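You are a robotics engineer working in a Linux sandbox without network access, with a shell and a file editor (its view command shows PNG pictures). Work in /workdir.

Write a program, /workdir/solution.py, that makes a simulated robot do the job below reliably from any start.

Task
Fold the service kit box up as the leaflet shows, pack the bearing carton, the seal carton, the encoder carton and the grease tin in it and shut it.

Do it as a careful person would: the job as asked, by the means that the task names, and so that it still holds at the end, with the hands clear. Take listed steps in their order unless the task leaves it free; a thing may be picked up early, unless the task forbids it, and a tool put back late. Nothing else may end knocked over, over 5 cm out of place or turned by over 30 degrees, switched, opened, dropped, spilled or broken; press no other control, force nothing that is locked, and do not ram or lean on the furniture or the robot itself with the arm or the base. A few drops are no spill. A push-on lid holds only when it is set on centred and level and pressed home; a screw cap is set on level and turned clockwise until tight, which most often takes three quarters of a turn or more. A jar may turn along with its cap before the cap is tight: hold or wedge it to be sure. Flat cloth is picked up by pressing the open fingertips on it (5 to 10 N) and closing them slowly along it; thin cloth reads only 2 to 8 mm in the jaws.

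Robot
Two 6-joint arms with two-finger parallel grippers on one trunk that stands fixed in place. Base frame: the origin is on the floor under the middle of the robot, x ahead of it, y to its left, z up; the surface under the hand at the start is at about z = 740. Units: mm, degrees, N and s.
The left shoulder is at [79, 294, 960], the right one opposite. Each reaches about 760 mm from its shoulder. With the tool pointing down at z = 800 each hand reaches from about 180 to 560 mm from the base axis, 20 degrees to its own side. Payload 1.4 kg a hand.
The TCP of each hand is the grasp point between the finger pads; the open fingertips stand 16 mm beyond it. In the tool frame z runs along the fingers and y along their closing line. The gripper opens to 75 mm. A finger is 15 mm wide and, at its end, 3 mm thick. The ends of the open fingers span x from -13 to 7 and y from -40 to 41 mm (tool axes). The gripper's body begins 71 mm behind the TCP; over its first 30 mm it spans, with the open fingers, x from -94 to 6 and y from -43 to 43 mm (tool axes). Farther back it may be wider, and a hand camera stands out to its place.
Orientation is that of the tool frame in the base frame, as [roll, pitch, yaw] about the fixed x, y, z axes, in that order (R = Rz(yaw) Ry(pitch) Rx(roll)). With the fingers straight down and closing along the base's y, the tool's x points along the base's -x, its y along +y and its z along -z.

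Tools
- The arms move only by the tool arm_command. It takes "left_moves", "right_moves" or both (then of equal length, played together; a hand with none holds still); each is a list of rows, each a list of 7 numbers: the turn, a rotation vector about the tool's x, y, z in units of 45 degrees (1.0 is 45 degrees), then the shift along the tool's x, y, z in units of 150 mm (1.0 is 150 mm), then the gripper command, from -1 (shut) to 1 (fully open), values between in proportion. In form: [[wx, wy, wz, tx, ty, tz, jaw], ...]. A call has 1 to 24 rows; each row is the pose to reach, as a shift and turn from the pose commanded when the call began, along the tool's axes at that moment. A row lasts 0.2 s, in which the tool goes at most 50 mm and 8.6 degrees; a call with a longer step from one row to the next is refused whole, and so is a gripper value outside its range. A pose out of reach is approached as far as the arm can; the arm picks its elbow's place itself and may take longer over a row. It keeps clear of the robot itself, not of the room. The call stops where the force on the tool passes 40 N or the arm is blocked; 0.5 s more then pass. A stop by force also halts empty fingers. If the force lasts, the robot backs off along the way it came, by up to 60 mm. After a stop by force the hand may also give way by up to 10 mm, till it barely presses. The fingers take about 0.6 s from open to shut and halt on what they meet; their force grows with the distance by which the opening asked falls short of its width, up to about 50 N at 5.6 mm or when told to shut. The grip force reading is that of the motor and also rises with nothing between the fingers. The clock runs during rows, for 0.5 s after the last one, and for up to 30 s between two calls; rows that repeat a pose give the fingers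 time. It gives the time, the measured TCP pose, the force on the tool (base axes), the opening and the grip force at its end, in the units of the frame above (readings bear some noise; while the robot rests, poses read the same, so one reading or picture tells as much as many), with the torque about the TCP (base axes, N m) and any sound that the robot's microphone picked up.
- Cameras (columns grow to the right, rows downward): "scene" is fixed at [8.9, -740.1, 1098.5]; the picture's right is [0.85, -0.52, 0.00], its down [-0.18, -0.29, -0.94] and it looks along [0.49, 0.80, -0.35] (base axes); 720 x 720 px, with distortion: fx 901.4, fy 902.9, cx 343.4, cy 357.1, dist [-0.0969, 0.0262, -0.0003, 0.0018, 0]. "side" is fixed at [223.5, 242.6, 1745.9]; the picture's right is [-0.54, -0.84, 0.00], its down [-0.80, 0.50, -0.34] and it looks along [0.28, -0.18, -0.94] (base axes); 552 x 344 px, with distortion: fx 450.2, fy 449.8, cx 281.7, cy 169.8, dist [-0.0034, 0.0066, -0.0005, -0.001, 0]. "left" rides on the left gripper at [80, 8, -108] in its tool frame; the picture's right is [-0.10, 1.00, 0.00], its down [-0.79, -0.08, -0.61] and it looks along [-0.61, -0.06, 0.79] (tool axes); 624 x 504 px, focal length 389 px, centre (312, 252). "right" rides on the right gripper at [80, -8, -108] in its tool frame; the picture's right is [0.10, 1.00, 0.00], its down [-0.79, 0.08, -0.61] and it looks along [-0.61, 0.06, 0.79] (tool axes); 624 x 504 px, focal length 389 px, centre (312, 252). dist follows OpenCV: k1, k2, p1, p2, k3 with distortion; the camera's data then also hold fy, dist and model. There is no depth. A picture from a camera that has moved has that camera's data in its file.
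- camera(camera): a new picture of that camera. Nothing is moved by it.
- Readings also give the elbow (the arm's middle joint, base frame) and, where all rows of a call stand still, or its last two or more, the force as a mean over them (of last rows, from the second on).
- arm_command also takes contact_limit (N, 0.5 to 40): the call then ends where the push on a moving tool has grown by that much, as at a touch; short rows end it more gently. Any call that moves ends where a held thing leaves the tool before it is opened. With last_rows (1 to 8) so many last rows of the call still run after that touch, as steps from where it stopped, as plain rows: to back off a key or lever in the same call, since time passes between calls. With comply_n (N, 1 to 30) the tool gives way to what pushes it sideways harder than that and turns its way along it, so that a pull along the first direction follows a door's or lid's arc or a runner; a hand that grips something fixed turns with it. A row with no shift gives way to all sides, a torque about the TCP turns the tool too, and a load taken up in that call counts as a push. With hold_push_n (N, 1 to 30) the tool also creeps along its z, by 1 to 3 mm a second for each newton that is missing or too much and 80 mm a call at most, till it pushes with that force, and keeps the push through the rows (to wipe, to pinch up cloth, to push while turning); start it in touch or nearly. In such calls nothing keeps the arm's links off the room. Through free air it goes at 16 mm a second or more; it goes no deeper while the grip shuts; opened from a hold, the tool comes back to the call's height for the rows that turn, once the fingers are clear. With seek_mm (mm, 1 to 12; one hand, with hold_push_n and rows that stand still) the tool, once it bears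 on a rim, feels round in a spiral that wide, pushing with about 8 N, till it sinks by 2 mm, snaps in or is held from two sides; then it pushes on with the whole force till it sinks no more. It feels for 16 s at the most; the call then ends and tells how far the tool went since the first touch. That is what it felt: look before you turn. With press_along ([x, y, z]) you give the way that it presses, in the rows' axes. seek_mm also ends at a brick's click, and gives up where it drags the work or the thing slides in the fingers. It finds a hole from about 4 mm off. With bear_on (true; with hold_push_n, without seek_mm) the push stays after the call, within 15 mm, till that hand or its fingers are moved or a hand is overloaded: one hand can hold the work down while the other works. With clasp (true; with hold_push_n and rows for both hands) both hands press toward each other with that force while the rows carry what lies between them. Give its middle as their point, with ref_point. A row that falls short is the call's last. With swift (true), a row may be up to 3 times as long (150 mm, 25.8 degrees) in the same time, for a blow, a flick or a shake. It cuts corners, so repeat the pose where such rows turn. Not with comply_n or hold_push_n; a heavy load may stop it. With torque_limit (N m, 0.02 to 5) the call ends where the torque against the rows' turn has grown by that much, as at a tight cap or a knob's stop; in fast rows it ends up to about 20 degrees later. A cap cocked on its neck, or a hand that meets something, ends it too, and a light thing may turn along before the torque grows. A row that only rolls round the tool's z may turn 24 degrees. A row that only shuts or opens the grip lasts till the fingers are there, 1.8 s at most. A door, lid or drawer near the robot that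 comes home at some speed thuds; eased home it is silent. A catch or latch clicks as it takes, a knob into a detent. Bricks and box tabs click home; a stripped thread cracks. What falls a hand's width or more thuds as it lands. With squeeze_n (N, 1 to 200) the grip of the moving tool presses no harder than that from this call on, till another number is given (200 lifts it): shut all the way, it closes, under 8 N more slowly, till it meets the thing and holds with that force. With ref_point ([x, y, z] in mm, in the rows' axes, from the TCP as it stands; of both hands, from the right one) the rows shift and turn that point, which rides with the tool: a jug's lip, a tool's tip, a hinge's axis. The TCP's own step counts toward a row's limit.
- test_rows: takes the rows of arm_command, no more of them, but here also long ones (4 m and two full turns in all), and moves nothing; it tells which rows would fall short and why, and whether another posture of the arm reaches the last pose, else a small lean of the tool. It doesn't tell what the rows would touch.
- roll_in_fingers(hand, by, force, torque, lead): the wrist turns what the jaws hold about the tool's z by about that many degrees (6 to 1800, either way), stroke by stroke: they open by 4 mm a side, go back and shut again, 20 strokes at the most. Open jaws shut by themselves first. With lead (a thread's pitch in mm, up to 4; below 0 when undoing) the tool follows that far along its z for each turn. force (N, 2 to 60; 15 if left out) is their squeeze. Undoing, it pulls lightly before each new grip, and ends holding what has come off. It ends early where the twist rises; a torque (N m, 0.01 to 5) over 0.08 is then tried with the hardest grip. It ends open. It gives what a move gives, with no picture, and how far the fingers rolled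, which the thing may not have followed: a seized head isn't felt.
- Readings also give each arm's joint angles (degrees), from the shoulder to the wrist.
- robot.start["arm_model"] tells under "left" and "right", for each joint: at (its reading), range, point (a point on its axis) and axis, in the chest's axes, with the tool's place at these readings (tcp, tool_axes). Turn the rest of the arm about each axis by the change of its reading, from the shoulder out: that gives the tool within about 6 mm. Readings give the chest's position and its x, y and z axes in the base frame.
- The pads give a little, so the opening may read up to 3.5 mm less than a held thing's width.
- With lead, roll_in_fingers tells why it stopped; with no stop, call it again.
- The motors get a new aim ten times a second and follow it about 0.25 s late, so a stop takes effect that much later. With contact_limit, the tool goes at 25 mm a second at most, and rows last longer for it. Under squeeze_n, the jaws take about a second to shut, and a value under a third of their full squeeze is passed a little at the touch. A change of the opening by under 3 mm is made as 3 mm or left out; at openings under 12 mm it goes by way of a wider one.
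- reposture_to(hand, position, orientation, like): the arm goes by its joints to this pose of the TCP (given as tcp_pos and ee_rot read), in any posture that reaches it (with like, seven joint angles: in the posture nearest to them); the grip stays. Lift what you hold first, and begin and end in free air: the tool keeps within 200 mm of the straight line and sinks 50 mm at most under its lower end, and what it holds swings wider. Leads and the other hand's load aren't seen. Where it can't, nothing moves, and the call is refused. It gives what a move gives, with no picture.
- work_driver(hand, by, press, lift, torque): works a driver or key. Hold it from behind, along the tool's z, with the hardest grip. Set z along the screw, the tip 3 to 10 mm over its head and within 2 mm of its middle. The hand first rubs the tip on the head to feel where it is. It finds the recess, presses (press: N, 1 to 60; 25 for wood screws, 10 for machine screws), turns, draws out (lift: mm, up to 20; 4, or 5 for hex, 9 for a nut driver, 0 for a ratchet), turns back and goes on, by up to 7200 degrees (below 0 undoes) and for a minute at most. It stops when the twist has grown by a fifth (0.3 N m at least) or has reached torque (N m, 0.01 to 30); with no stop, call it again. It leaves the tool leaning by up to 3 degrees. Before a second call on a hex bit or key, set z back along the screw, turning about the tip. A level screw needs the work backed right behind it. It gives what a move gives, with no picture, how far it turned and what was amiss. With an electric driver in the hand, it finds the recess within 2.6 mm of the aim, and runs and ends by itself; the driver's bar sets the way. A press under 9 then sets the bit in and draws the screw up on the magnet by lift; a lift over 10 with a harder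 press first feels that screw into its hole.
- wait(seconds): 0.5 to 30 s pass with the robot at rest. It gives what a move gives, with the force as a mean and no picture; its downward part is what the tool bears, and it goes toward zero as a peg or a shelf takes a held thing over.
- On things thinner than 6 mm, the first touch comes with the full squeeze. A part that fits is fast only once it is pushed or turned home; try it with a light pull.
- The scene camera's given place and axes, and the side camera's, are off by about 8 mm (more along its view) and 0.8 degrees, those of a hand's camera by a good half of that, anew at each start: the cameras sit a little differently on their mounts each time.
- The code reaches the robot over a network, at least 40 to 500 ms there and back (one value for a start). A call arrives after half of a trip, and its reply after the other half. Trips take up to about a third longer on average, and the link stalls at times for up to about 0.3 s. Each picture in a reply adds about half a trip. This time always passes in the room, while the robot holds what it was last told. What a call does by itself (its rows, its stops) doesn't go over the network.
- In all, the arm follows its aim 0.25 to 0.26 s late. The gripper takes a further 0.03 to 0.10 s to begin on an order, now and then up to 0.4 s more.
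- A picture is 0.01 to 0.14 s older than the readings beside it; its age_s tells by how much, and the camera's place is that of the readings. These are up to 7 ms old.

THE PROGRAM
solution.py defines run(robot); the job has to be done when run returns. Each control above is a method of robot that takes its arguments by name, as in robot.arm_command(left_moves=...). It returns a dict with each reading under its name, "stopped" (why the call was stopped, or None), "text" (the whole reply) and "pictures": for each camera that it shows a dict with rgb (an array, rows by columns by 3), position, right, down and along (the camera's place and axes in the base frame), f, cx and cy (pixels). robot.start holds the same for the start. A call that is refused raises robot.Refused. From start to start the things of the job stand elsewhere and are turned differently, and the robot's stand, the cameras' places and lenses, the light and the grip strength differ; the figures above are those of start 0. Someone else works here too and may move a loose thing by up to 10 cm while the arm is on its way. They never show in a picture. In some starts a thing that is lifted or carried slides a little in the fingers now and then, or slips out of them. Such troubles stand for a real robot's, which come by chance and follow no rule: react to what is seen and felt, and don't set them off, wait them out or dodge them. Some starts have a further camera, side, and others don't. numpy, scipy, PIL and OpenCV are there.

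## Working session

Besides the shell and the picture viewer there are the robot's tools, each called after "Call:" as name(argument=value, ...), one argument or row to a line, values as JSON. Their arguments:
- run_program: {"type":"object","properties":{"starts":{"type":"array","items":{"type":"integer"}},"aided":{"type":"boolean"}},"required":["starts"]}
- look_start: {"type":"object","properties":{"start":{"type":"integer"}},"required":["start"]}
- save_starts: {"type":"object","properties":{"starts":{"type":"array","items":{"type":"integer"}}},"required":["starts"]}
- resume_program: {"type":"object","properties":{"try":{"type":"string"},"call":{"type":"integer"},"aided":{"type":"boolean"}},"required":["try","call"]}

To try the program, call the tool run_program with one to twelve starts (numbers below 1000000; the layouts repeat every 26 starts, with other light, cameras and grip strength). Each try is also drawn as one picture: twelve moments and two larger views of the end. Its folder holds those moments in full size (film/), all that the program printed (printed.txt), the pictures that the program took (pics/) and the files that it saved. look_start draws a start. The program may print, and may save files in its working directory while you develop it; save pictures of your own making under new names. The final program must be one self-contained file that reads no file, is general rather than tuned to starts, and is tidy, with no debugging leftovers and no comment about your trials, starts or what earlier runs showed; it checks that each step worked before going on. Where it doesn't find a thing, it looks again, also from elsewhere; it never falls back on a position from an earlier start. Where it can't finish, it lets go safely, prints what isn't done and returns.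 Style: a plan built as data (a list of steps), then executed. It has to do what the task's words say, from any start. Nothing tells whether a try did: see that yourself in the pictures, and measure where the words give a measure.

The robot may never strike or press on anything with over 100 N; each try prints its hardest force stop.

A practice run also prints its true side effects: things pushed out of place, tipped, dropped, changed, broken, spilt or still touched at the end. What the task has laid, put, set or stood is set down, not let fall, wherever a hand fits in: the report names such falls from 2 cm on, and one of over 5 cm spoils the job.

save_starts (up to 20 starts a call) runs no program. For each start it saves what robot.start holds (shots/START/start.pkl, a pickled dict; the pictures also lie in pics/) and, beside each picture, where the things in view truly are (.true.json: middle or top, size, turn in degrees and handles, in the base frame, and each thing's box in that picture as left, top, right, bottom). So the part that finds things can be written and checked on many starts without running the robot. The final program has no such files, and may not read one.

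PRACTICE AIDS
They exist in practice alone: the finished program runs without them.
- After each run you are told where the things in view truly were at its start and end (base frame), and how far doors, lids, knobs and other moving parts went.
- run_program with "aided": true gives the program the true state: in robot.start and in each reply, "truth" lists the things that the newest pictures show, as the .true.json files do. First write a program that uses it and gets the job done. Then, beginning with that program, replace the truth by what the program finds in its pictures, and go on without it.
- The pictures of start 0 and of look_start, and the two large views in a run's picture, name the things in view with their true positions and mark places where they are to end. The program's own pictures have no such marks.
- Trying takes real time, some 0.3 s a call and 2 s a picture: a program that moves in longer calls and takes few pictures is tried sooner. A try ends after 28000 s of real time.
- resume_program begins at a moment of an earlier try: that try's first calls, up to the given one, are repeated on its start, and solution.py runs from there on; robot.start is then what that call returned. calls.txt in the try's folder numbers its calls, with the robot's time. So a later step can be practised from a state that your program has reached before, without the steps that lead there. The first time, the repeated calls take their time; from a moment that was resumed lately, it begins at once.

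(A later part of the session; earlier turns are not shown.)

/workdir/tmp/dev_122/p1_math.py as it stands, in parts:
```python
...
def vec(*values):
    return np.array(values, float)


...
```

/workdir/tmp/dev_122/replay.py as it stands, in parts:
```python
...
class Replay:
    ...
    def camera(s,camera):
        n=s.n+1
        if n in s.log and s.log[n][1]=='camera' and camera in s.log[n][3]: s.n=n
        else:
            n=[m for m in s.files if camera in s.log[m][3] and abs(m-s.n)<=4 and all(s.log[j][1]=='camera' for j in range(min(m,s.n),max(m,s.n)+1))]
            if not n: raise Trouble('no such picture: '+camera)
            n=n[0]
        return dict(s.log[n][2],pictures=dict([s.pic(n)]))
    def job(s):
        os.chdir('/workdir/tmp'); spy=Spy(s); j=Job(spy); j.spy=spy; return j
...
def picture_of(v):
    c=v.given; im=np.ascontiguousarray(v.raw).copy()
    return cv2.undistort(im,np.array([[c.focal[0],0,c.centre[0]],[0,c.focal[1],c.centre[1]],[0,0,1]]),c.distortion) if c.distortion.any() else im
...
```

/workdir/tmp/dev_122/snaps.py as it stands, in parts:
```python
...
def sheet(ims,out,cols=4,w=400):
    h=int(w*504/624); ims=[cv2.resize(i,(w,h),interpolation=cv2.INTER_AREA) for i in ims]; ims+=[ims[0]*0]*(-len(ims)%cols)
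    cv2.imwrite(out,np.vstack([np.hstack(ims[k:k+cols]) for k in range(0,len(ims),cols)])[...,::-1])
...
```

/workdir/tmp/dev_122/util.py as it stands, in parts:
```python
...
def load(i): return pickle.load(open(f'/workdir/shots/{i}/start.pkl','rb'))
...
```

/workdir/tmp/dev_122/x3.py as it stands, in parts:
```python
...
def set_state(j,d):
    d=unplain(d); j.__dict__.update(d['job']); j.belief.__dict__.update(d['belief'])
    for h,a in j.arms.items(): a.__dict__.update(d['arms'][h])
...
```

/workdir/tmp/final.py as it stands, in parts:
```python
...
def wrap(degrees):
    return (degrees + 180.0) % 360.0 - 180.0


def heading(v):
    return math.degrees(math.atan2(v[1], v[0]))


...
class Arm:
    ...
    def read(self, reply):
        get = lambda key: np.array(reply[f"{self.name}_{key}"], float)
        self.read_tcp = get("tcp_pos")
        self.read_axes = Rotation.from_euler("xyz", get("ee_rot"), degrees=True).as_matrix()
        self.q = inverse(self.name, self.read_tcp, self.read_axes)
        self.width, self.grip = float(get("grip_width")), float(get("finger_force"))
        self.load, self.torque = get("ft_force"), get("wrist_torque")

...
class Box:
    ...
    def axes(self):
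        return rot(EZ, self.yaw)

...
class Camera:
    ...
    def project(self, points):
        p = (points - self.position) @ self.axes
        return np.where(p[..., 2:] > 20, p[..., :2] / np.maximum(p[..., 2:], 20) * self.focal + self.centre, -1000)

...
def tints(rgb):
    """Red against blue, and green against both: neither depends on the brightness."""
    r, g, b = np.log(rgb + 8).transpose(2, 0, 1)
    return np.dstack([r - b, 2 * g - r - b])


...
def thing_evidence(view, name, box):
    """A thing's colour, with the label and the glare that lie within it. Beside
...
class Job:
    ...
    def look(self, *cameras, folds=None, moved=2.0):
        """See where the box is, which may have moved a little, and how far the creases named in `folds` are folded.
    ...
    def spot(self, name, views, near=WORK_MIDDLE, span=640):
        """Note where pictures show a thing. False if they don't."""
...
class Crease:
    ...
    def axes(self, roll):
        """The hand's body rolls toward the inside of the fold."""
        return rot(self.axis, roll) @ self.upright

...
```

```bash
cd /workdir; cat dev/p7b_fold.py; cat tmp/t13.py tmp/d2.py tmp/d3.py tmp/t15.py
```

```text
# ------------------------------------------------- the sides, wings and flap

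STARTED = 30.0


def flap_of(name):
    """How far a panel's edge is from its crease, and the places along the crease where it can be worked."""
    return {"side": (WALL, (-55, -28, 0, 28, 55)), "wing": (43.8, (205, 228, 250)),
            "flap": (44.4, (-30, 0, 30)), "top": (57.6, (-16, 0, 16))}[name[:4]]


def over_foot(crease, foot, height, roll=0.0):
    return Goal(foot + height * crease.up, crease.axes(roll), OPEN, crease.inner_tip(OPEN))


class Pinch(Step):
    """The inner finger stands on the parent panel. The outer one is squeezed to the panel's
    edge and takes it up as the hand rolls."""
    comfort = 3.5

    @staticmethod
    def path(crease, inside, begin, turn):
        """As the hand rolls, the inner finger slides to the crease."""
        length, path = flap_of(crease.name)[0], []
        below = min(length * sind(begin), 16)
        for angle in np.linspace(begin, begin + turn, 10):
            foot = crease.point - inside * np.interp(angle - begin, (10, 35), (1, 0.2)) * crease.out + CARD / 2 * crease.up
            span = crease.point + length * crease.ray(angle) - CARD / 2 * crease.ray(angle + 90) - foot
            width = math.sqrt(span @ span - below ** 2)
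            roll = math.degrees(math.atan2(span @ crease.up, span @ crease.out) - math.atan2(below, width))
            lift = crease_moment(crease.name, angle - 0.7 * begin) / length * crease.ray(angle + 90)
            force = -24 * crease.up - np.interp(roll, (-2, 10), (2, 6)) * crease.out
            path.append(Goal(foot, crease.axes(roll), 0, crease.inner_tip(width), force, np.cross(span, lift) / 1000))
        return [replace(path[0], moment=np.cross(12 * crease.out, path[0].force) / 1000)] + path[1:]

    def foothold(self, begin):
        """How far inside the crease the inner finger comes down."""
        length = flap_of(self.name)[0]
        return min(max(11 + begin / 3, 60 - length), OPEN - 9 - length * cosd(begin))

    def workers(self, job, box):
        (length, places), ways = flap_of(self.name), []
        for (hand, crease, cost), turn in product(stances(box, self.name, places), (52, 40)):
            path = [replace(g, jaw=length + 10) for g in self.path(crease, self.foothold(0), 10, turn)]
            goals = [over_foot(crease, path[0].point, h, -2.3) for h in (70, 0)] + path[:3] + path[-1:]
            ways.append(Way(hand, goals, cost + (52 - turn) / 20, (crease, turn)))
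        return ways

    def act(self, job, way):
        job.approach(way)
        hand, arm, length, turn = way.hand, job.arms[way.hand], flap_of(self.name)[0], way.detail[1]
        begin, crease = max(job.box.angles[self.name], 0), way.detail[0].on(job.box)
        foot = self.path(crease, self.foothold(begin), begin, turn)[0].point
        shift = job.aim(hand, over_foot(crease, foot, 8 + length * sind(begin), -2.3)) * LEVEL
        stand = over_foot(crease, foot + shift, 0, -2.3)
        both = replace(stand, force=-13 * crease.up, moment=np.cross(25 * crease.out, -13 * crease.up) / 1000)
        job.land(hand, stand, both)
        job.move(hand, replace(both, jaw=0, offset=crease.inner_tip(length + self.foothold(0) + 1), force=both.force - 2 * crease.out), hold=2, squeeze_n=5)
        job.note("touch", hand, crease)
        if arm.width > length * cosd(begin) + 3:
            path = self.path(crease, arm.width - length * cosd(begin), begin, turn)
            shift = (arm.at(crease.inner_tip(arm.width)) - path[0].point) * LEVEL
            job.move(hand, path[0].shifted(shift), step=12)
            for part in (path[:1], path[1:]):
                if not job.body.move(hand, *(g.shifted(shift) for g in part), turn=6, step=30, squeeze_n=18):
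                    break
                job.note("roll", hand, crease)
        foot = arm.at(crease.inner_tip(arm.width))
        job.move(hand, replace(over_foot(crease, foot, 0, 15), force=-5 * crease.up), *(over_foot(crease, foot, h) for h in (8, 70)))
        job.look(hand, folds={self.name: (begin - 5, 80)}, moved=5)


@dataclass
class Fold(Step):
    """The inner finger stands on the parent panel. The jaws close on a panel that has been started, first on its
    edge and then on its outer face, so that their opening sets its angle. It is taken as far as `end`."""
    end: float = 135.0
    comfort = 1.4

    def path(self, crease, inside, begin):
        length, foot, path = flap_of(crease.name)[0], crease.point - inside * crease.out + CARD / 2 * crease.up, []
        for angle in np.linspace(begin, self.end if inside > 40 else min(self.end, 135), 9):
            roll = np.interp(angle, (begin, max(begin + 35, 110), 150, 172), (0, 38, 38, 30))
            line, face = crease.ray(roll), crease.ray(angle - 90)
            width = ((crease.point - foot) @ face + CARD / 2) / (line @ face) + 1.5 * sind(roll)
            if angle - roll < 90:
                width = (crease.point + length * crease.ray(angle) + CARD / 2 * face - foot) @ line
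            width, (weight, pull) = min(width, OPEN), (20, 2) if angle < 115 else (16, 5)
            path.append(Goal(foot, crease.axes(roll), width - 1.5, crease.inner_tip(width), -weight * crease.up - pull * crease.out))
        return path

    def reach_in(self, angle):
        """How far inside the crease the inner finger can stand while the outer one clears the panel's edge."""
        return min(OPEN - 8 - flap_of(self.name)[0] * cosd(angle), 48)

    def workers(self, job, box):
        ways, begin = [], max(box.angles[self.name], 35)
        for hand, crease, cost in stances(box, self.name, flap_of(self.name)[1]):
            path = self.path(crease, self.reach_in(begin), begin)
            ways.append(Way(hand, [over_foot(crease, path[0].point, 70), path[0], path[3], path[5], path[-1]], cost, crease))
        return ways

    def act(self, job, way):
        job.approach(way)
        hand, begin, crease = way.hand, job.box.angles[self.name], way.detail.on(job.box)
        wide, foot = (self.path(crease, self.reach_in(angle), begin)[0].point for angle in (max(begin - 25, 0), begin))
        shift = job.aim(hand, over_foot(crease, wide, flap_of(self.name)[0] * sind(begin) + 8)) * LEVEL
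        job.move(hand, over_foot(crease, wide + shift, 12), step=15)
        stand = over_foot(crease, foot + shift, 0)
        job.land(hand, stand, replace(stand, force=-10 * crease.up))
        landed = job.arms[hand].at(stand.offset)
        path = self.path(crease, (crease.point - landed) @ crease.out, begin)
        path, back = [g.shifted(crease.axis * ((landed - g.point) @ crease.axis)) for g in path], []
        job.note("stand", hand, crease)
        for part in (path[:1], path[1:3], path[3:5], path[5:7], path[7:8], path[8:], path[8:]):
            if not job.body.move(hand, *part, step=20, turn=4, squeeze_n=30):
                break
            job.note("at w%.1f" % part[-1].jaw, hand, crease)
            back = [replace(part[0], force=0.75 * part[0].force)] + back[:2]
        job.move(hand, *back, replace(over_foot(crease, path[0].point, 0), force=-4 * crease.up),
                 *(over_foot(crease, path[0].point + 6 * crease.out, height) for height in (10, 75)))
        job.look(hand, folds={self.name: (begin - 5, 110)}, moved=5)


class Press(Step):
    """The shut fingers push a standing side far over, so that it stays upright. The other hand holds the box down."""

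    def goal(self, crease, rest, angle):
        """From where its ears meet the flat walls, a side resists more and more."""
        moment = crease_moment(self.name, angle) * np.clip((angle - rest) / 55, 0, 1) + 22 * max(angle - 136, 0)
        lever, off, normal = np.interp(angle, (90, 130), (38, 43)), 4.5 + 14 * sind(max(100 - angle, 0)), crease.ray(angle + 90)
        return Goal(crease.point + lever * crease.ray(angle) - off * normal, crease.axes(-6), 0, tip_point(crease.lean), moment / lever * normal)

    def done(self, job):
        """The rolled wall can pull the rest."""
        return job.box.angles[self.name] > self.least - 2 * self.tries

    def spoilt(self, job):
        return self.progress(job) < 70 and super().spoilt(job)

    def beside(self, crease, rest):
        return self.goal(crease, rest, rest).shifted(12 * crease.out)

    def creases(self):
        return {self.name: (60, 100), tuple(family(self.name)[1:]): (-35, 0)}

    def workers(self, job, box):
        ways, rest = [], box.angles[self.name]
        for hand, crease, cost in stances(box, self.name, flap_of(self.name)[1]):
            beside = self.beside(crease, rest)
            ways.append(Way(hand, [beside.shifted(45 * EZ), beside, *(self.goal(crease, rest, a) for a in (100, 130, 155))], cost, crease))
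        return ways

    def helpers(self, job, box):
        inward = -Crease(box, self.name, 0).out
        far = np.sign(inward @ box.axes[:, 0])
        return pin_ways(box, [(far * u, v, 16) for u in (0, 45) for v in (-97, -40, 40, 110)], 8 * inward)

    def mismatch(self, worker, helper):
        return ((helper.detail[1] - worker.detail.stance[0]) / 90) ** 2

    def act(self, job, worker, helper):
        hand, down = worker.hand, pin(job, helper)
        job.approach(worker)
        rest, crease = job.box.angles[self.name], worker.detail.on(job.box)
        end, beside = overfold(self.angle) + (rest > 76) * min(self.angle - rest, 6), self.beside(crease, rest)
        shift = job.aim(hand, beside)
        for angle in (*np.arange(rest + 10, end - 5, 12), end, end):
            shift = shift + 0.7 * np.clip(braced(job, hand, [self.goal(crease, rest, angle)], shift, down, step=15), -15, 15)
            job.note("%.0f" % angle, hand, crease)
        eased = self.goal(crease, rest, 115).slack()
        job.follow({hand: [self.goal(crease, rest, 130), eased, eased.shifted(45 * EZ)], helper.hand: [down]}, step=20)
        job.look(hand, folds=self.creases())
        unpin(job, helper.hand, down)


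# ----------------------------------------------------------------- the ears

class Twist(Step):
    """Pinch an ear and twist it in, while the other hand holds the box down."""

    def goal(self, box, grip, angle, jaw):
        """The fingers come down along the crease and lie on both faces of the ear."""
        camera, lean = grip
        crease = Crease(box, self.name, 119 * np.sign(PANELS[self.name].outline[0, 0]))
        down, ray = -np.sign(crease.axis[2]) * crease.axis, crease.ray(angle)
        axes = np.column_stack([camera * ray, camera * np.cross(down, ray), down]) @ rot(EY, -lean)
        return Goal(crease.point + 40 * ray, axes, jaw)

    def creases(self):
        return {self.name: (-15, 115), PANELS[self.name].parent: (70, 98)}

    def sweep(self, box, ahead):
        """Where the twist begins and ends. The jaws may come down `ahead` of the ear, which their closing then turns."""
        rest = box.angles[self.name]
        return rest + ahead, overfold(self.angle) + (rest > 45) * min((self.angle - rest) / 2, 10)

    def workers(self, job, box):
        ways = []
        for ahead, camera, lean in product((0, 25)[:1 + (box.angles[self.name] < 45)], (1, -1), (-30, -15, 0, 15, 30)):
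            begin, end = self.sweep(box, ahead)
            turns = (begin, 45 + ahead), (max(begin, 45), 3), (self.angle, 26), (110, 3), (end, 3)
            goals = [self.goal(box, (camera, lean), *turn) for turn in turns]
            goals = [goals[0].shifted(65 * EZ), *goals, goals[2].shifted(65 * EZ)]
            ways += [Way(hand, goals, ahead / 60 + abs(lean) / 60, ((camera, lean), ahead)) for hand in HANDS]
        return ways

    def helpers(self, job, box):
        return pin_ways(box, [(u, v, 14) for u in (-45, 0, 45) for v in ((30, 110, 160) if "front" in self.name else (-30, -97, 230))])

    def mismatch(self, worker, helper):
        return np.linalg.norm(helper.goals[-1].point - worker.goals[3].point) / 300

    def act(self, job, worker, helper):
        hand, (grip, ahead), down = worker.hand, worker.detail, pin(job, helper)
        job.approach(worker)
        (begin, end), eased = self.sweep(job.box, ahead), self.angle + 18
        at = partial(self.goal, job.box, grip)
        astride = at(begin, 45 + ahead)
        shift = job.aim(hand, astride.shifted(34 * EZ))
        job.move(hand, astride.shifted(shift), step=15)
        job.move(hand, astride.shifted(shift, jaw=0), hold=3, squeeze_n=30)
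        job.note("  pinched", job.arms[hand].width)
        job.move(hand, *[at(angle, 0) for angle in np.linspace(begin, end, int(end - begin) // 8 + 1)], turn=8.4, hold=12)
        job.note("  twisted", job.arms[hand].width, job.arms[hand].load.round(), job.spy.angles())
        job.move(hand, *[at(angle, 0) for angle in np.linspace(end, eased, 7)], turn=8.4)
        job.move(hand, at(eased, 26), at(eased, 26), at(self.angle, 26), at(self.angle, 26).shifted(65 * EZ))
        job.look(hand, folds=self.creases())
        unpin(job, helper.hand, down)
exec(open('/workdir/dev/replay.py').read())
ims=[]
for a in sys.argv[1:]:
    run,k,cam=a.split('@'); k=int(k); R=Replay(run); name='bearing carton'
    d,cams,kw,T,n1=pickle.load(open(f'{R.dir}/look_{k}.pkl','rb')); j=R.job(); set_state(j,d); R.n=k; j.unsure=False
    vs=j.look(*cams,**kw); v=[v for v in vs if v.name==cam][0]
    true=np.array(T[name]['centre'])-T['']['centre']+j.box.at(0,0); ok=j.spot(name,[v],true,90)
    im=picture_of(v); e=thing_evidence(v,name,j.box); ev=np.dstack([(e+1)*127]*3).astype(np.uint8)
    for c,col in ((true,(255,0,255)),)+(((j.things[name].centre,(255,0,0)),) if ok else ()):
        for p in v.camera.project(corners((-22,22),(-22,22),(-8,8))@rot(EZ,T[name]['yaw']).T+c*LEVEL+751*EZ):
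            for i in (im,ev): cv2.circle(i,tuple(p.astype(int)),2,col,-1)
    ims+=[im,ev]
sheet(ims,'/workdir/tmp/o.png',4,400)
exec(open('/workdir/dev/dry.py').read())
def at_ck(run,n):
    R=Replay(run); k=max(int(f.split('_')[-1][:-4]) for f in glob.glob(R.dir+'/ck_*.pkl') if int(f.split('_')[-1][:-4])<=n)
    j=R.job(); j.note=print; set_state(j,pickle.load(open(f'{R.dir}/ck_{k}.pkl','rb'))[0]); return j
def why(job,step):
    box=job.box
    places = np.array(list(product(range(330, 570, 25), range(-200, 201, 40), np.arange(-75, 76, 15) + 180 * round(box.yaw / 180))), float)
    boxes = [replace(box, centre=p[:2], yaw=p[2]) for p in places]
    rough=rough_effort(job,step,box,places); out=[]
    for k in np.argsort(rough):
        if rough[k]>8 or len(out)>9: break
        if overhangs(boxes[k],job.edge) or crowding(job,box,boxes[k])>=10: continue
        c=effort(job,step,boxes[k])[0]
        if c<10: out.append((round(c,1),places[k].tolist(),round(rough[k],1),round(float(crowding(job,box,boxes[k])),1)))
    print(box.centre,box.yaw,job.edge,{n[0]:t.centre[:2].round().tolist() for n,t in job.things.items()})
    for o in sorted(out)[:12]: print('  ',o)
    print(len(out),(rough<8).sum(),flush=True); b=better_place(job,[step],20); print('better',b and (b.centre,b.yaw),flush=True)
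if __name__=='__main__':
    for run,n in (('121_start21',701),('121_start25',656),('121_start15',717),('121_start13',646)):
        why(at_ck(run,n),Pinch('wing-',35,30))
__name__='x'
exec(open('/workdir/tmp/d2.py').read())
for run,n in (('121_start21',701),('121_start25',656),('121_start15',717),('121_start13',646),('122_start36',490)):
    j=at_ck(run,n); t=time.time(); st=Pinch('wing-',35,30); b=better_place(j,[st],20)
    print(run,j.box.centre,j.box.yaw,j.edge,{k[0]:v.centre[:2].round().tolist() for k,v in j.things.items()},'->',b and (b.centre,b.yaw,effort(j,st,b)[0],crowding(j,j.box,b)),'%.0fs'%(time.time()-t),flush=True)
for run,n in (('122_start51',900),('122_start41',950),('122_start28',800),('122_start30',780)):
    j=at_ck(run,n); j.go=lambda h,q,jaw:(print('  ',h,forward(h,q)[0],forward(h,q)[1][:,2]),True)[1]
    for cell in CELLS.values():
        p=j.box.at(*cell,8); print(run,p); j.overlook(p,p+corners((-20,20),(-20,20),[8]))
exec(open('/workdir/dev/replay.py').read())
ims=[]
for a in sys.argv[1:]:
    run,k,cam=a.split('@'); R=Replay(run); k=int(k)
    n=min((m for m in R.files if cam in R.log[m][3]),key=lambda m:abs(m-k)); ims.append(cv2.resize(R.pic(n)[1]['rgb'],(624,504))); print(a,n)
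sheet(ims,'/workdir/tmp/o.png',3,520)
```

```bash
cd /workdir; cat dev/p4_see.py
```

```text
# ------------------------------------------------------------------ vision

@dataclass
class Camera:
    position: np.ndarray
    axes: np.ndarray  # columns: right, down, along
    focal: np.ndarray
    centre: np.ndarray
    distortion: np.ndarray

    @classmethod
    def of(cls, picture):
        u, _, v = np.linalg.svd(np.column_stack([picture[k] for k in ("right", "down", "along")]))
        return cls(np.array(picture["position"], float), u @ v, vec(picture["f"], picture.get("fy", picture["f"])),
                   vec(picture["cx"], picture["cy"]), np.array(picture.get("dist", np.zeros(5)), float))

    def moved(self, change):
        """Shifted and turned along its own axes."""
        return replace(self, position=self.position + self.axes @ change[:3], axes=self.axes @ turned_by(change[3:]))

    def depth(self, points):
        return (points - self.position) @ self.axes[:, 2]

    def project(self, points):
        p = (points - self.position) @ self.axes
        return np.where(p[..., 2:] > 20, p[..., :2] / np.maximum(p[..., 2:], 20) * self.focal + self.centre, -1000)

    def rays(self, pixels):
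        return np.concatenate([(pixels - self.centre) / self.focal, np.ones_like(pixels[..., :1])], -1) @ self.axes.T

    def shadow(self, points):
        """Where points stand in front of the table top."""
        drop = np.maximum(self.position[2] - points[:, 2:], 20)
        return (self.position + (points - self.position) * (self.position[2] - TABLE) / drop)[:, :2]


TINTS = {"card": (0.43, 0.12), "table": (-0.35, 0.04), "grey": (0.04, 0.02), "bearing carton": (-0.85, -0.2),
         "seal carton": (0.9, -0.8), "encoder carton": (-0.15, 0.95), "grease tin": (0.95, 0.65)}


def tints(rgb):
    """Red against blue, and green against both: neither depends on the brightness."""
    r, g, b = np.log(rgb + 8).transpose(2, 0, 1)
    return np.dstack([r - b, 2 * g - r - b])


def colour_cast(tint):
    """The camera's cast, and the share of the given tints that bears it out."""
    casts = np.arange(-0.33, 0.33, 0.01)[:, None]
    card, table, grey = (np.abs(tint[:, 0] - TINTS[kind][0] - casts) < 0.04 for kind in ("card", "table", "grey"))
    k = (card.mean(1) ** 0.25 + table.mean(1) ** 0.25 + 0.5 * grey.mean(1) ** 0.25).argmax()
    offsets = np.vstack([tint[card[k]] - TINTS["card"], tint[table[k]] - TINTS["table"], np.zeros(2)])
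    return np.median(offsets, 0), min(card[k].mean(), table[k].mean())


class View:
    """A picture freed of distortion. Its warmth is 1 on card, -1 on the table and 0 on grey."""

    def __init__(self, name, picture, casts):
        self.name, self.given = name, Camera.of(picture)
        rgb, c = np.ascontiguousarray(picture["rgb"]), self.given
        if c.distortion.any():
            rgb = cv2.undistort(rgb, np.array([[c.focal[0], 0, c.centre[0]], [0, c.focal[1], c.centre[1]], [0, 0, 1]]), c.distortion)
        rgb = cv2.GaussianBlur(rgb.astype(np.float32), (0, 0), 0.7)
        tint = tints(rgb)
        self.size, self.camera = vec(rgb.shape[1], rgb.shape[0]), c
        middle = c.project(corners(range(340, 600, 4), range(-420, 421, 4), [TABLE]))
        probes = tint[::3, ::3].reshape(-1, 2) if name in HANDS else tint[tuple(middle[self.shows(middle)].T[::-1].astype(int))]
        casts[name] = max(casts.get(name, (0, -1)), colour_cast(probes), key=lambda cast: cast[1])
        tint = tint - casts[name][0]
        nearest = np.argmin([np.square(tint - t).sum(2) for t in TINTS.values()], 0)
        self.kinds = {kind: nearest == k for k, kind in enumerate(TINTS)}
        self.light = np.log(rgb.mean(2) + 8)
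        self.bright = self.light > np.median(np.r_[self.light[self.kinds["table"]], 4.5]) + 0.35
        self.warmth = (tint[..., 0] - TINTS["grey"][0]) / (TINTS["card"][0] - TINTS["grey"][0])

    def evidence(self, kind):
        """1 where a kind of thing is seen, -1 where it is seen not to be, and 0 where it may be hidden."""
        return self.kinds[kind] * 1.0 - self.kinds["table"]

    def sample(self, image, pixels):
        flat, image = pixels.reshape(1, -1, 2).astype(np.float32), image.astype(np.float32)
        parts = [cv2.remap(image, flat[:, k:k + 30000], None, cv2.INTER_LINEAR)[0] for k in range(0, flat.shape[1], 30000)]
        return np.concatenate([np.zeros(0, np.float32)] + parts).reshape(pixels.shape[:-1])

    def shows(self, pixels, margin=3):
        return ((pixels > margin) & (pixels < self.size - 1 - margin)).all(-1)

    def from_above(self, image, xs, ys):
        """An image laid on the table top."""
        return self.sample(image, self.camera.project(np.stack(np.meshgrid(xs, ys, TABLE, indexing="ij"), -1)[:, :, 0]))


def locate(sights, solids, centre, yaws, span, cell):
    """The place and yaw at which a shape covers the most evidence, and the share of it that the best sight bears out.
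    A sight is a view and its evidence. A solid is a weight and the corners of a convex part, given from the shape's foot."""
    shadows = [[[view.camera.shadow(corners @ rot(EZ, yaw).T + vec(*centre, TABLE)) - centre for _, corners in solids]
                for yaw in yaws] for view, _ in sights]
    totals, shares, slack = 0, 0, int(span / cell)
    for (view, evidence), outlines in zip(sights, shadows):
        half = int(min(max(np.abs(o).max() for parts in outlines for o in parts), 500) / cell) + 1
        steps = cell * np.arange(-half - slack, half + slack + 1)
        ground, scores = view.from_above(evidence, centre[0] + steps, centre[1] + steps), []
        for parts in outlines:
            shape = np.zeros((2 * half + 1,) * 2, np.float32)
            for (weight, _), outline in zip(solids, parts):
                corners = (8 * (outline[:, ::-1] / cell + half)).round().astype(np.int32)
                cv2.fillConvexPoly(shape, cv2.convexHull(corners), weight, shift=3)
            scores.append(cv2.matchTemplate(ground, shape, cv2.TM_CCORR) / np.abs(shape).sum())
        totals, shares = totals + np.array(scores), np.maximum(shares, scores)
    off = np.hypot(*np.mgrid[-slack:slack + 1, -slack:slack + 1]) * cell
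    k, i, j = np.unravel_index((totals - 2e-5 * off).argmax(), totals.shape)
    return centre + cell * (vec(i, j) - slack), yaws[k], shares[k, i, j]


def placed(box, panels, places):
    frames = box.frames()
    r, t = (np.array([frames[n][k] for n in PANELS]) for k in (0, 1))
    return apply(r[panels], places) + t[panels]


def edge_lines(view, box, chosen=np.s_[:]):
    """Points on the corners of the panels' edges that lie in a picture: panel, place on the blank,
    pixel, the normal there that points away from the panel, and how many pixels a millimetre of the edge takes."""
    panels, along = np.tile(EDGE_PANEL[chosen], 2), np.tile(EDGE_ALONG[chosen], (2, 1))
    lift = np.repeat([EZ, -EZ], len(panels) // 2, axis=0) * CARD / 2
    places = np.tile(EDGE_PLACE[chosen], (2, 1)) + lift
    pixel, ahead, inner = (view.camera.project(placed(box, panels, p))
                           for p in (places, places + along, places - 0.3 * lift - 0.5 * np.cross(along, EZ)))
    scale = np.maximum(np.linalg.norm(ahead - pixel, axis=1), 1e-6)
    normal = (ahead - pixel)[:, ::-1] * (1, -1) / scale[:, None]
    normal *= np.sign(((pixel - inner) * normal).sum(1))[:, None]
    keep = view.shows(pixel)
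    return panels[keep], places[keep], pixel[keep], normal[keep], scale[keep]


def outline(view, box, chosen=np.s_[:]):
    """Those of the edge points beyond which no more of the box is seen."""
    panels, places, pixel, normal, _ = edge_lines(view, box, chosen)
    beyond = view.camera.rays(pixel + vec(1.2, 3, 5)[:, None, None] * normal)
    keep = np.isinf(box.first_hit(view.camera.position, beyond)).all(0)
    return panels[keep], places[keep], pixel[keep], normal[keep]


def match_outline(view, box, reach, chosen):
    """Pair points of the model's outline with the nearest step from card to table colour."""
    panels, places, pixel, normal = outline(view, box, chosen)
    steps = np.arange(-reach - 3, reach + 3.1, 0.5)
    lines = pixel[:, None] + steps[:, None] * normal[:, None]
    warmth = view.sample(view.warmth, lines)
    inside, outside = warmth[:, :-12], warmth[:, 12:]
    drop = (warmth[:, 4:-8] - warmth[:, 8:-4]) * (inside > 0.4) * (outside < -0.5) * view.shows(lines[:, 6:-6])
    best = (drop * (1 - 0.5 * np.abs(steps[6:-6]) / reach)).argmax(1)
    rows = np.arange(len(best))
    keep = drop[rows, best] > 0.45
    near = np.clip(best[:, None] + np.arange(-3, 4), 0, drop.shape[1] - 1)
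    weight = np.maximum(drop[rows[:, None], near], 1e-6) ** 2
    found = pixel + normal * ((steps[6:-6][near] * weight).sum(1) / weight.sum(1))[:, None]
    return panels[keep], places[keep], found[keep], normal[keep]


def agreement(view, box):
    """How many points of the model's outline have card inside and table outside, and how many have the same on both sides."""
    _, _, pixel, normal = outline(view, box)
    inside, outside = (view.sample(view.evidence("card"), pixel + d * normal) for d in (-3.5, 3.5))
    return int((inside - outside > 1.5).sum()), int((inside * outside > 0.5).sum())


def likeness(view, boxes, chosen):
    """How well each of several boxes, which differ in the chosen edges, explains a picture:
    its outline is to hold card and no table, and where it shows an edge the picture is to have one."""
    camera, lines = view.camera, [edge_lines(view, box, chosen) for box in boxes]
    pixels = np.concatenate([pixel for _, _, pixel, _, _ in lines])
    if len(pixels) < 20:
        return np.zeros(len(boxes))
    low, high, card = pixels.min(0) - 3, pixels.max(0) + 3, view.evidence("card")
    grid = low + (high - low) * (np.arange(3000)[:, None] * (0.7548777, 0.5698403) % 1)
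    rays, worth, scores = camera.rays(grid), view.sample(card, grid) * np.prod(high - low) / len(grid) / 60, []
    for box, (panels, places, pixel, normal, scale) in zip(boxes, lines):
        across = pixel[:, None] + np.arange(-4, 4.1)[:, None] * normal[:, None]
        patch = across + np.linspace(-2.5, 2.5, 6)[:, None, None, None] * (normal[:, ::-1] * (1, -1) * scale[:, None])[:, None]
        light, warmth = (view.sample(image, patch).mean(0) for image in (view.light, view.warmth))
        contrast = (np.abs(light[:, 4:8] - light[:, 1:5]) + 0.15 * np.abs(warmth[:, 4:8] - warmth[:, 1:5])).max(1)
        shown = box.first_hit(camera.position, placed(box, panels, places) - camera.position) > 0.99
        shown &= np.abs(view.sample(card, across[:, ::8])).min(1) > 0.5
        edges = np.clip(contrast / 0.07 - 1, -1, 1.5) * shown * np.minimum(scale, 3) / 3
        scores.append(edges.sum() + worth[np.isfinite(box.first_hit(camera.position, rays))].sum())
    return np.array(scores)


def fingertips(view, expected):
    """The tips of the open fingers, where they stand out against card or table."""
    found = []
    for x, y in expected.astype(int):
        window = np.s_[y - 36:y + 70, x - 40:x + 40]
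        finger = (np.abs(view.warmth[window]) < 0.55).astype(np.uint8)
        finger = cv2.morphologyEx(finger, cv2.MORPH_OPEN, np.ones((5, 5)))
        labels = cv2.connectedComponents(finger)[1]
        finger = labels == np.bincount(labels[-1], weights=finger[-1]).argmax()
        widths = finger.sum(1)
        top = (widths > 0).argmax()
        if 3 < top < 68 and 10 <= widths[top + 8] <= 21 and 22 <= widths[top + 24] <= 38:
            found.append(vec(x - 40 + np.nonzero(finger[top:top + 4])[1].mean(), y - 36 + top))
    return np.array(found) if len(found) == 2 else None
```

```bash
cd /workdir; grep -n "not where" runs/123_start55/trace.txt | head; ls runs/123_start55/look_8*.pkl | head -30; awk '$1>=795 && $1<=830' runs/123_start55/trace.txt | cut -c1-220; cat dev/replay.py
```

```text
365:806 TROUBLE pack bearing carton Trouble('it is not where it was')
369:824 TROUBLE pack bearing carton Trouble('it is not where it was')
373:842 TROUBLE pack bearing carton Trouble('it is not where it was')
377:860 TROUBLE pack bearing carton Trouble('it is not where it was')
381:878 TROUBLE pack bearing carton Trouble('it is not where it was')
385:896 TROUBLE pack bearing carton Trouble('it is not where it was')
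runs/123_start55/look_805.pkl
runs/123_start55/look_813.pkl
runs/123_start55/look_823.pkl
runs/123_start55/look_83.pkl
runs/123_start55/look_831.pkl
runs/123_start55/look_841.pkl
runs/123_start55/look_849.pkl
runs/123_start55/look_859.pkl
runs/123_start55/look_867.pkl
runs/123_start55/look_877.pkl
runs/123_start55/look_885.pkl
runs/123_start55/look_895.pkl
797 look ssl ba,li [[1, 0, 0]] [(374, 2), (421, 0), (157, 16)] box 484,39,1 d(-3,-3,-0.2) s-=90 s+=89 fe-=90 fe+=90 be-=89 be+=87 fr=90 to=83 in=96 ba=33 li=-0(+3) w-=87 w+=93 fl=65  t=1373/2401/3.8
797 CHECKPOINT 797
803 == pack bearing carton [('right', [180, 15, np.float64(44.0)], 0.0), ('right', [270, 15], 1.5)]
806 look r  [[0, 0, 0]] [(0, 0)] box 484,39,1 d(-3,-3,-0.2) s-=90 s+=89 fe-=90 fe+=90 be-=89 be+=88 fr=90 to=83 in=96 ba=33 li=-0(+3) w-=87 w+=93 fl=65  t=1390/2422/0.5
806 TROUBLE pack bearing carton Trouble('it is not where it was')
816 look ssr  [[-2, -1, 0]] [(396, 0), (345, 0), (129, 1)] box 486,40,1 d(-1,-2,-0.0) s-=90 s+=89 fe-=90 fe+=90 be-=89 be+=88 fr=90 to=83 in=96 ba=33 li=-0 w-=87 w+=93 fl=65  t=1403/2436/1.2
822 == pack bearing carton [('right', [180, 15, np.float64(44.0)], 0.0), ('right', [270, 15], 1.5)]
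824 look r  [[0, 0, 0]] [(0, 0)] box 486,40,1 d(-1,-2,-0.0) s-=90 s+=89 fe-=90 fe+=90 be-=89 be+=88 fr=90 to=83 in=96 ba=33 li=-0 w-=87 w+=93 fl=65  t=1415/2458/0.4
824 TROUBLE pack bearing carton Trouble('it is not where it was')
"""Offline replay of a try's pictures."""
import sys,glob,pickle,os,time,cv2,numpy as np
sys.path.insert(0,'/workdir/dev')
for f in ['p1_math','p1b_shape','p2_robot','p3_box','p4_see','p5_belief','p5b_find','p6_plan']+sorted(os.path.basename(p)[:-3] for p in glob.glob('/workdir/dev/p7*.py'))+['dbg','x3']: exec(compile(open(f'/workdir/dev/{f}.py').read(),f,'exec'))
import util
np.set_printoptions(precision=1,suppress=True,linewidth=190)
class Replay:
    Refused=ValueError
    def __init__(s,run):
        s.dir=glob.glob(f'/workdir/runs/{run}')[0]; s.log={e[0]:e for e in pickle.load(open(s.dir+'/log.pkl','rb'))}; s.n=min(s.log)-1
        files=sorted((f for f in glob.glob(s.dir+'/pics/*.png') if not os.path.basename(f).startswith('000_')),key=lambda f:int(os.path.basename(f).split('_')[0]))
        cams=[n for n,e in s.log.items() if e[1]=='camera']; s.files=dict(zip(cams[::-1],files[::-1]))
        i=int(s.dir.split('start')[1].split('_')[0]); s.start=util.load(i%26); s.start['truth']=list(util.truth(i%26).values())
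        for c in list(s.start['pictures']):
            if os.path.exists(f'{s.dir}/pics/000_{c}.png'): s.start['pictures'][c]=util.loadpic(f'{s.dir}/pics/000_{c}.png')
    def pic(s,n):
        c,p=next(iter(s.log[n][3].items())); assert c in s.files[n]; return c,dict(p,rgb=cv2.imread(s.files[n])[...,::-1].copy())
    def arm_command(s,**k): s.n+=1; return s.log[s.n][2]
    def camera(s,camera):
        n=s.n+1
        if n in s.log and s.log[n][1]=='camera' and camera in s.log[n][3]: s.n=n
        else:
            n=[m for m in s.files if camera in s.log[m][3] and abs(m-s.n)<=4 and all(s.log[j][1]=='camera' for j in range(min(m,s.n),max(m,s.n)+1))]
            if not n: raise Trouble('no such picture: '+camera)
            n=n[0]
        return dict(s.log[n][2],pictures=dict([s.pic(n)]))
    def job(s):
        os.chdir('/workdir/tmp'); spy=Spy(s); j=Job(spy); j.spy=spy; return j
def overlay(v,box,colour=(255,0,255),im=None):
    if im is None: im=picture_of(v)
    panels,places,pixel,normal,_=edge_lines(v,box); ok=box.first_hit(v.camera.position,placed(box,panels,places)-v.camera.position)>.99
    for p in pixel[ok]: cv2.circle(im,tuple((p*8).astype(int)),7,colour,-1,cv2.LINE_AA,3)
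    return im
_init=View.__init__
def _keep(s,name,picture,casts): _init(s,name,picture,casts); s.raw=picture['rgb']
View.__init__=_keep
def picture_of(v):
    c=v.given; im=np.ascontiguousarray(v.raw).copy()
    return cv2.undistort(im,np.array([[c.focal[0],0,c.centre[0]],[0,c.focal[1],c.centre[1]],[0,0,1]]),c.distortion) if c.distortion.any() else im
def crop(v,box,im,size=(624,504)):
    if v.name in HANDS: return im
    p=v.camera.project(box.outline()); c=(p.min(0)+p.max(0))/2; z=min(size/(np.ptp(p,axis=0)+30)); return cv2.warpAffine(im,np.array([[z,0,size[0]/2-z*c[0]],[0,z,size[1]/2-z*c[1]]]),size)
from snaps import sheet
```

```bash
cd /workdir; cat > tmp/t17.py <<'E'
exec(open('/workdir/dev/replay.py').read())
R=Replay('123_start55'); k=805; name='bearing carton'
d,cams,kw,T,n1=pickle.load(open(f'{R.dir}/look_{k}.pkl','rb')); j=R.job(); set_state(j,d); R.n=k; j.unsure=False
v=j.look(*cams,**kw)[0]
print(j.things[name].centre,T[name]['centre'],j.belief.casts if hasattr(j.belief,'casts') else None)
im=picture_of(v); e=thing_evidence(v,name,j.box); ev=np.dstack([(e+1)*127]*3).astype(np.uint8)
cols={'card':(200,150,80),'table':(60,90,160),'grey':(128,128,128),'bearing carton':(0,0,255),'seal carton':(255,0,0),'encoder carton':(0,255,0),'grease tin':(255,255,0)}
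kk=np.zeros_like(im)
for n,c in cols.items(): kk[v.kinds[n]]=c
br=np.dstack([v.bright*255]*3).astype(np.uint8)
sheet([im,ev,kk,br],'/workdir/tmp/o.png',2,624)
p=v.camera.project(j.things[name].centre+vec(0,0,8)).astype(int); print(p)
t=tints(cv2.GaussianBlur(v.raw.astype(np.float32),(0,0),1.5))
for dy in range(-60,61,15): print([ (tuple(v.raw[p[1]+dy,p[0]+dx].tolist()),t[p[1]+dy,p[0]+dx].round(2).tolist()) for dx in (-70,-30,30)])
E
python3 tmp/t17.py
```

```text
[ 247.3 -350.   748.5] [249.0, -349.0, 748.0] {'scene': (array([0., 0.]), np.float64(0.44243528982865477)), 'right': (array([0.1, 0. ]), np.float64(0.2862293956043956)), 'left': (array([0.1, 0. ]), np.float64(0.3192822802197802)), 'side': (array([0., 0.]), np.float64(0.2506015311702515))}
[317 124]
[((85, 95, 105), [-0.2199999988079071, 0.029999999329447746]), ((47, 53, 56), [-0.17000000178813934, 0.009999999776482582]), ((58, 65, 73), [-0.1899999976158142, 0.009999999776482582])]
[((82, 94, 105), [-0.2199999988079071, 0.019999999552965164]), ((37, 46, 72), [-0.5699999928474426, -0.23000000417232513]), ((36, 41, 67), [-0.5099999904632568, -0.23000000417232513])]
[((84, 96, 109), [-0.2199999988079071, 0.009999999776482582]), ((186, 185, 202), [-0.07999999821186066, -0.10000000149011612]), ((109, 120, 158), [-0.4000000059604645, -0.20000000298023224])]
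[((83, 95, 105), [-0.2199999988079071, 0.029999999329447746]), ((189, 186, 206), [-0.07999999821186066, -0.10000000149011612]), ((122, 132, 172), [-0.3199999928474426, -0.18000000715255737])]
[((86, 100, 112), [-0.23000000417232513, 0.029999999329447746]), ((190, 188, 207), [-0.07000000029802322, -0.10000000149011612]), ((118, 128, 169), [-0.3400000035762787, -0.18000000715255737])]
[((92, 105, 116), [-0.2199999988079071, 0.029999999329447746]), ((198, 195, 213), [-0.05999999865889549, -0.09000000357627869]), ((117, 128, 172), [-0.3799999952316284, -0.1899999976158142])]
[((91, 105, 115), [-0.2199999988079071, 0.03999999910593033]), ((201, 197, 213), [-0.05000000074505806, -0.07999999821186066]), ((105, 120, 163), [-0.4000000059604645, -0.15000000596046448])]
[((97, 112, 122), [-0.2199999988079071, 0.03999999910593033]), ((97, 110, 122), [-0.2199999988079071, 0.019999999552965164]), ((96, 109, 122), [-0.2199999988079071, 0.019999999552965164])]
[((97, 113, 125), [-0.23000000417232513, 0.03999999910593033]), ((103, 117, 131), [-0.2199999988079071, 0.019999999552965164]), ((93, 107, 118), [-0.23000000417232513, 0.029999999329447746])]
```

View /workdir/tmp/o.png

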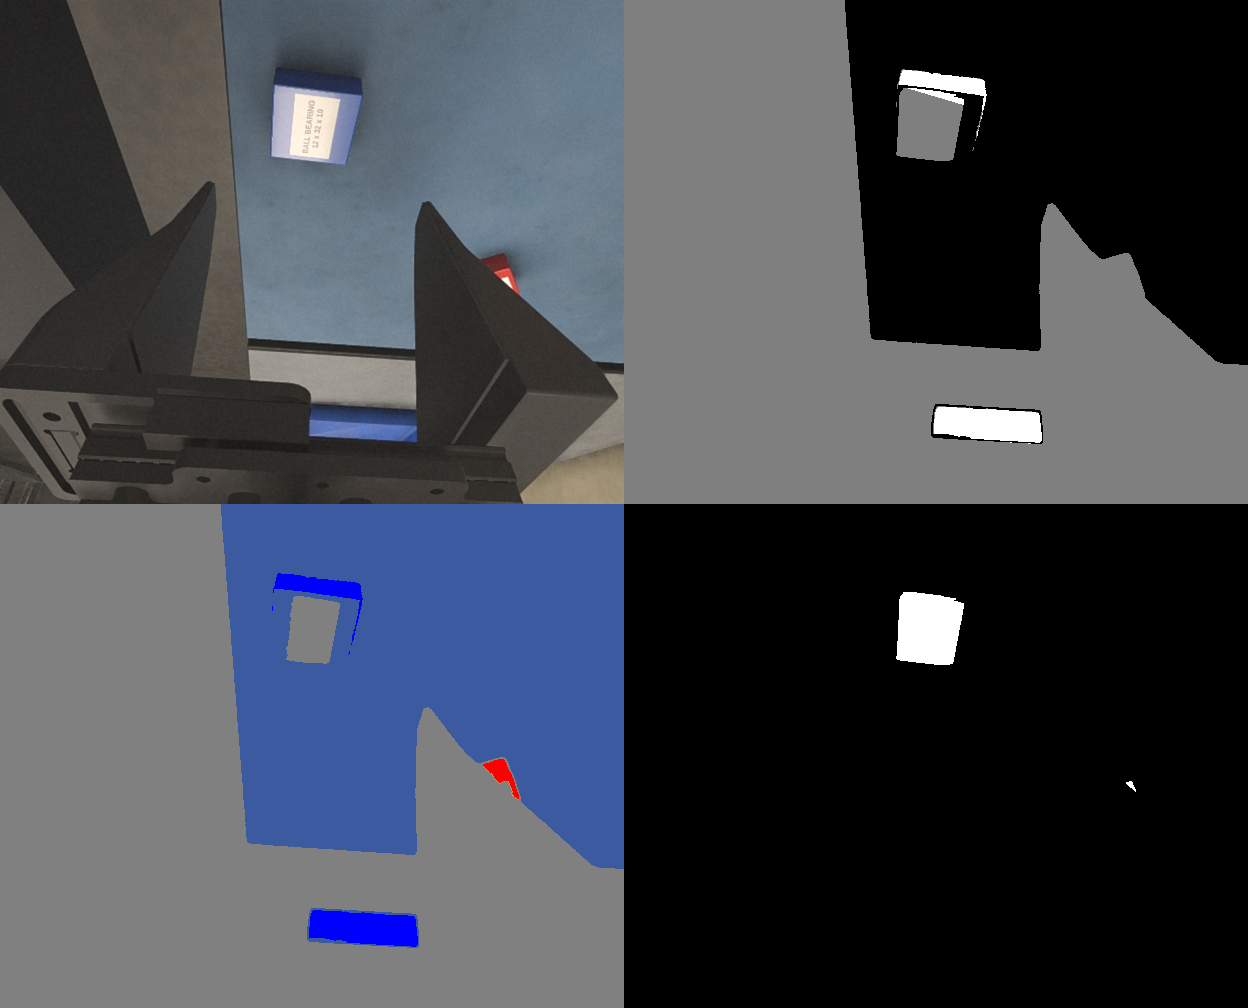

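```bash
cd /workdir; cat > tmp/t18.py <<'E'
exec(open('/workdir/dev/replay.py').read())
import re
SH=[]
_loc=locate
def locate(*a):
    r=_loc(*a); SH.append(r[2]); return r
out=[]
for run in sys.argv[1:]:
    R=Replay(run); L=open(R.dir+'/trace.txt').read().split('\n'); name=None; row=[]
    ks=sorted(int(f.split('_')[-1][:-4]) for f in glob.glob(R.dir+'/look_*.pkl')); seen=set()
    for l in L:
        m=re.match(r'(\d+) == pack (\w+ \w+)',l)
        if m: name=m[2]; continue
        m=re.match(r'(\d+) look [lr] ',l)
        if m and name:
            k=max(x for x in ks if x<int(m[1]))
            if name not in seen:
                seen.add(name)
                d,cams,kw,T,n1=pickle.load(open(f'{R.dir}/look_{k}.pkl','rb')); j=R.job(); set_state(j,d); R.n=k; j.unsure=False
                try: v=j.look(*cams,**kw)[0]
                except Trouble: continue
                SH.clear(); ok=j.spot(name,[v],j.things[name].centre,60)
                t=j.things[name]; e=(t.centre-T[name]['centre'])[:2]
                row.append('%s %s %.2f (%.0f,%.0f,%.0f)'%(name[0],'ok' if ok else 'NO',SH[-1],*e,0 if 'tin' in name else wrap(4*(heading(t.axes[:,0])-T[name]['yaw']))/4))
            name=None
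    print(run,' | '.join(row),flush=True)
E
R=$(cd runs; ls -d 123_* 122_* 121_*); time python3 tmp/t18.py $R 2>&1 | tee tmp/t18_old.txt
```

```text
121_start13 
121_start15 
121_start16 b ok 0.80 (-9,-1,1) | s ok 0.98 (-7,-1,-0) | e ok 0.87 (-13,-3,0) | g ok 0.92 (-14,-1,0)
121_start18 b ok 0.85 (-7,3,1) | s ok 0.96 (-5,5,1) | e ok 0.90 (-7,6,0) | g ok 0.93 (-9,4,0)
121_start19 
121_start20 b ok 0.87 (2,-2,1) | s ok 0.97 (0,-3,0) | e ok 0.86 (-2,-1,-0) | g ok 0.95 (2,-3,0)
121_start21 
121_start23 b ok 0.92 (-7,-8,0) | s ok 0.97 (-6,-9,1) | e ok 0.91 (-4,-3,0) | g ok 0.96 (-4,-7,0)
121_start24 b ok 0.81 (-4,4,2) | s ok 0.87 (-8,1,-2) | e ok 0.93 (-3,4,-0) | g ok 0.95 (-5,3,0)
121_start25 
121_start6 b ok 0.80 (-11,0,3) | s ok 0.59 (-14,-1,-0) | e ok 0.91 (-11,-1,-2) | g ok 0.82 (-12,1,0)
121_start7 b ok 0.71 (-2,2,4) | s ok 0.93 (-5,-1,-0) | e ok 0.86 (-2,-1,1) | g ok 0.95 (-3,1,0)
122_start26 b ok 0.83 (-10,-7,-1) | s ok 0.94 (-9,-6,1) | e ok 0.90 (-14,-1,0) | g ok 0.97 (-13,0,0)
122_start27 b ok 0.87 (-10,-8,0) | s ok 0.96 (-10,-6,1) | e ok 0.87 (-8,-9,-0) | g ok 0.92 (-8,-7,0)
122_start28 b ok 0.86 (-5,-2,-1) | s ok 0.99 (2,-4,0) | e ok 0.90 (4,-1,-1) | g ok 0.97 (5,-5,0)
122_start30 b ok 0.79 (-6,0,2) | s ok 0.64 (-6,1,1) | e ok 0.91 (-11,4,0) | g ok 0.97 (-11,3,0)
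122_start36 b ok 0.83 (3,6,2) | e ok 0.97 (-0,6,0) | g ok 0.97 (-2,1,0)
122_start39 b ok 0.86 (-8,-2,3) | s ok 0.98 (-5,2,0) | e ok 0.90 (-10,-2,0) | g ok 0.94 (-13,-3,0)
122_start40 b ok 0.80 (-1,-6,-2) | s ok 0.99 (7,-7,-2) | e ok 0.93 (11,-3,-2) | g ok 0.95 (5,-4,0)
122_start41 b ok 0.82 (-2,5,-1) | s ok 0.96 (0,4,2)
122_start45 b ok 0.81 (-6,-4,2) | s ok 0.98 (-4,-6,0) | e ok 0.92 (-7,-6,0) | g ok 0.94 (-9,-6,0)
122_start47 b ok 0.86 (-7,-5,2) | s ok 0.94 (-10,-4,-1) | e ok 0.95 (-3,-4,0) | g ok 0.95 (-8,-3,0)
122_start49 b ok 0.87 (-6,-4,0) | s ok 0.95 (-4,-6,-0) | e ok 0.90 (-5,-3,0) | g ok 0.97 (-5,-1,0)
122_start51 b ok 0.78 (-14,-1,2)
123_start55 b NO 0.00 (-2,-1,1)
123_start57 b ok 0.88 (2,-3,0) | s ok 0.95 (-0,-4,1) | e ok 0.89 (-2,-4,-0) | g ok 0.91 (-6,-2,0)
123_start60 b ok 0.92 (-7,-1,0) | s ok 0.95 (-6,-0,0) | e ok 0.92 (-8,-1,0)
123_start61 b ok 0.56 (-2,-7,3) | s ok 0.99 (7,-10,2) | e ok 0.94 (-4,0,0) | g ok 0.96 (-4,-0,0)
123_start62 b ok 0.84 (2,2,1) | s ok 0.62 (-7,-0,1) | e ok 0.95 (-0,2,0) | g ok 0.95 (-4,1,0)
123_start63 b ok 0.59 (0,-1,-2) | s ok 0.97 (1,-3,-0) | e ok 0.89 (-1,1,1) | g ok 0.91 (-2,-4,0)
123_start64 b ok 0.79 (0,2,2) | s ok 0.96 (-2,-3,-1) | e ok 0.89 (-4,0,2) | g ok 0.92 (-5,-5,0)
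123_start65 b ok 0.82 (-2,-1,2) | s ok 0.96 (-1,-2,2) | e ok 0.94 (-0,1,0) | g ok 0.95 (-3,-2,0)
123_start67 b ok 0.86 (-7,-3,1)
123_start69 b ok 0.82 (-2,0,0) | s ok 0.97 (-1,1,0) | e ok 0.91 (-4,0,0) | g ok 0.95 (-3,0,0)
123_start74 b ok 0.83 (-2,-3,2) | s ok 0.70 (-3,-4,0) | e ok 0.87 (-8,-1,1) | g ok 0.92 (-9,-1,0)
123_start77 b ok 0.80 (-13,-6,4) | s ok 0.93 (-16,-2,0) | e ok 0.96 (-14,-3,-0)
real	1m23.332s
user	1m18.388s
sys	0m8.960s
```

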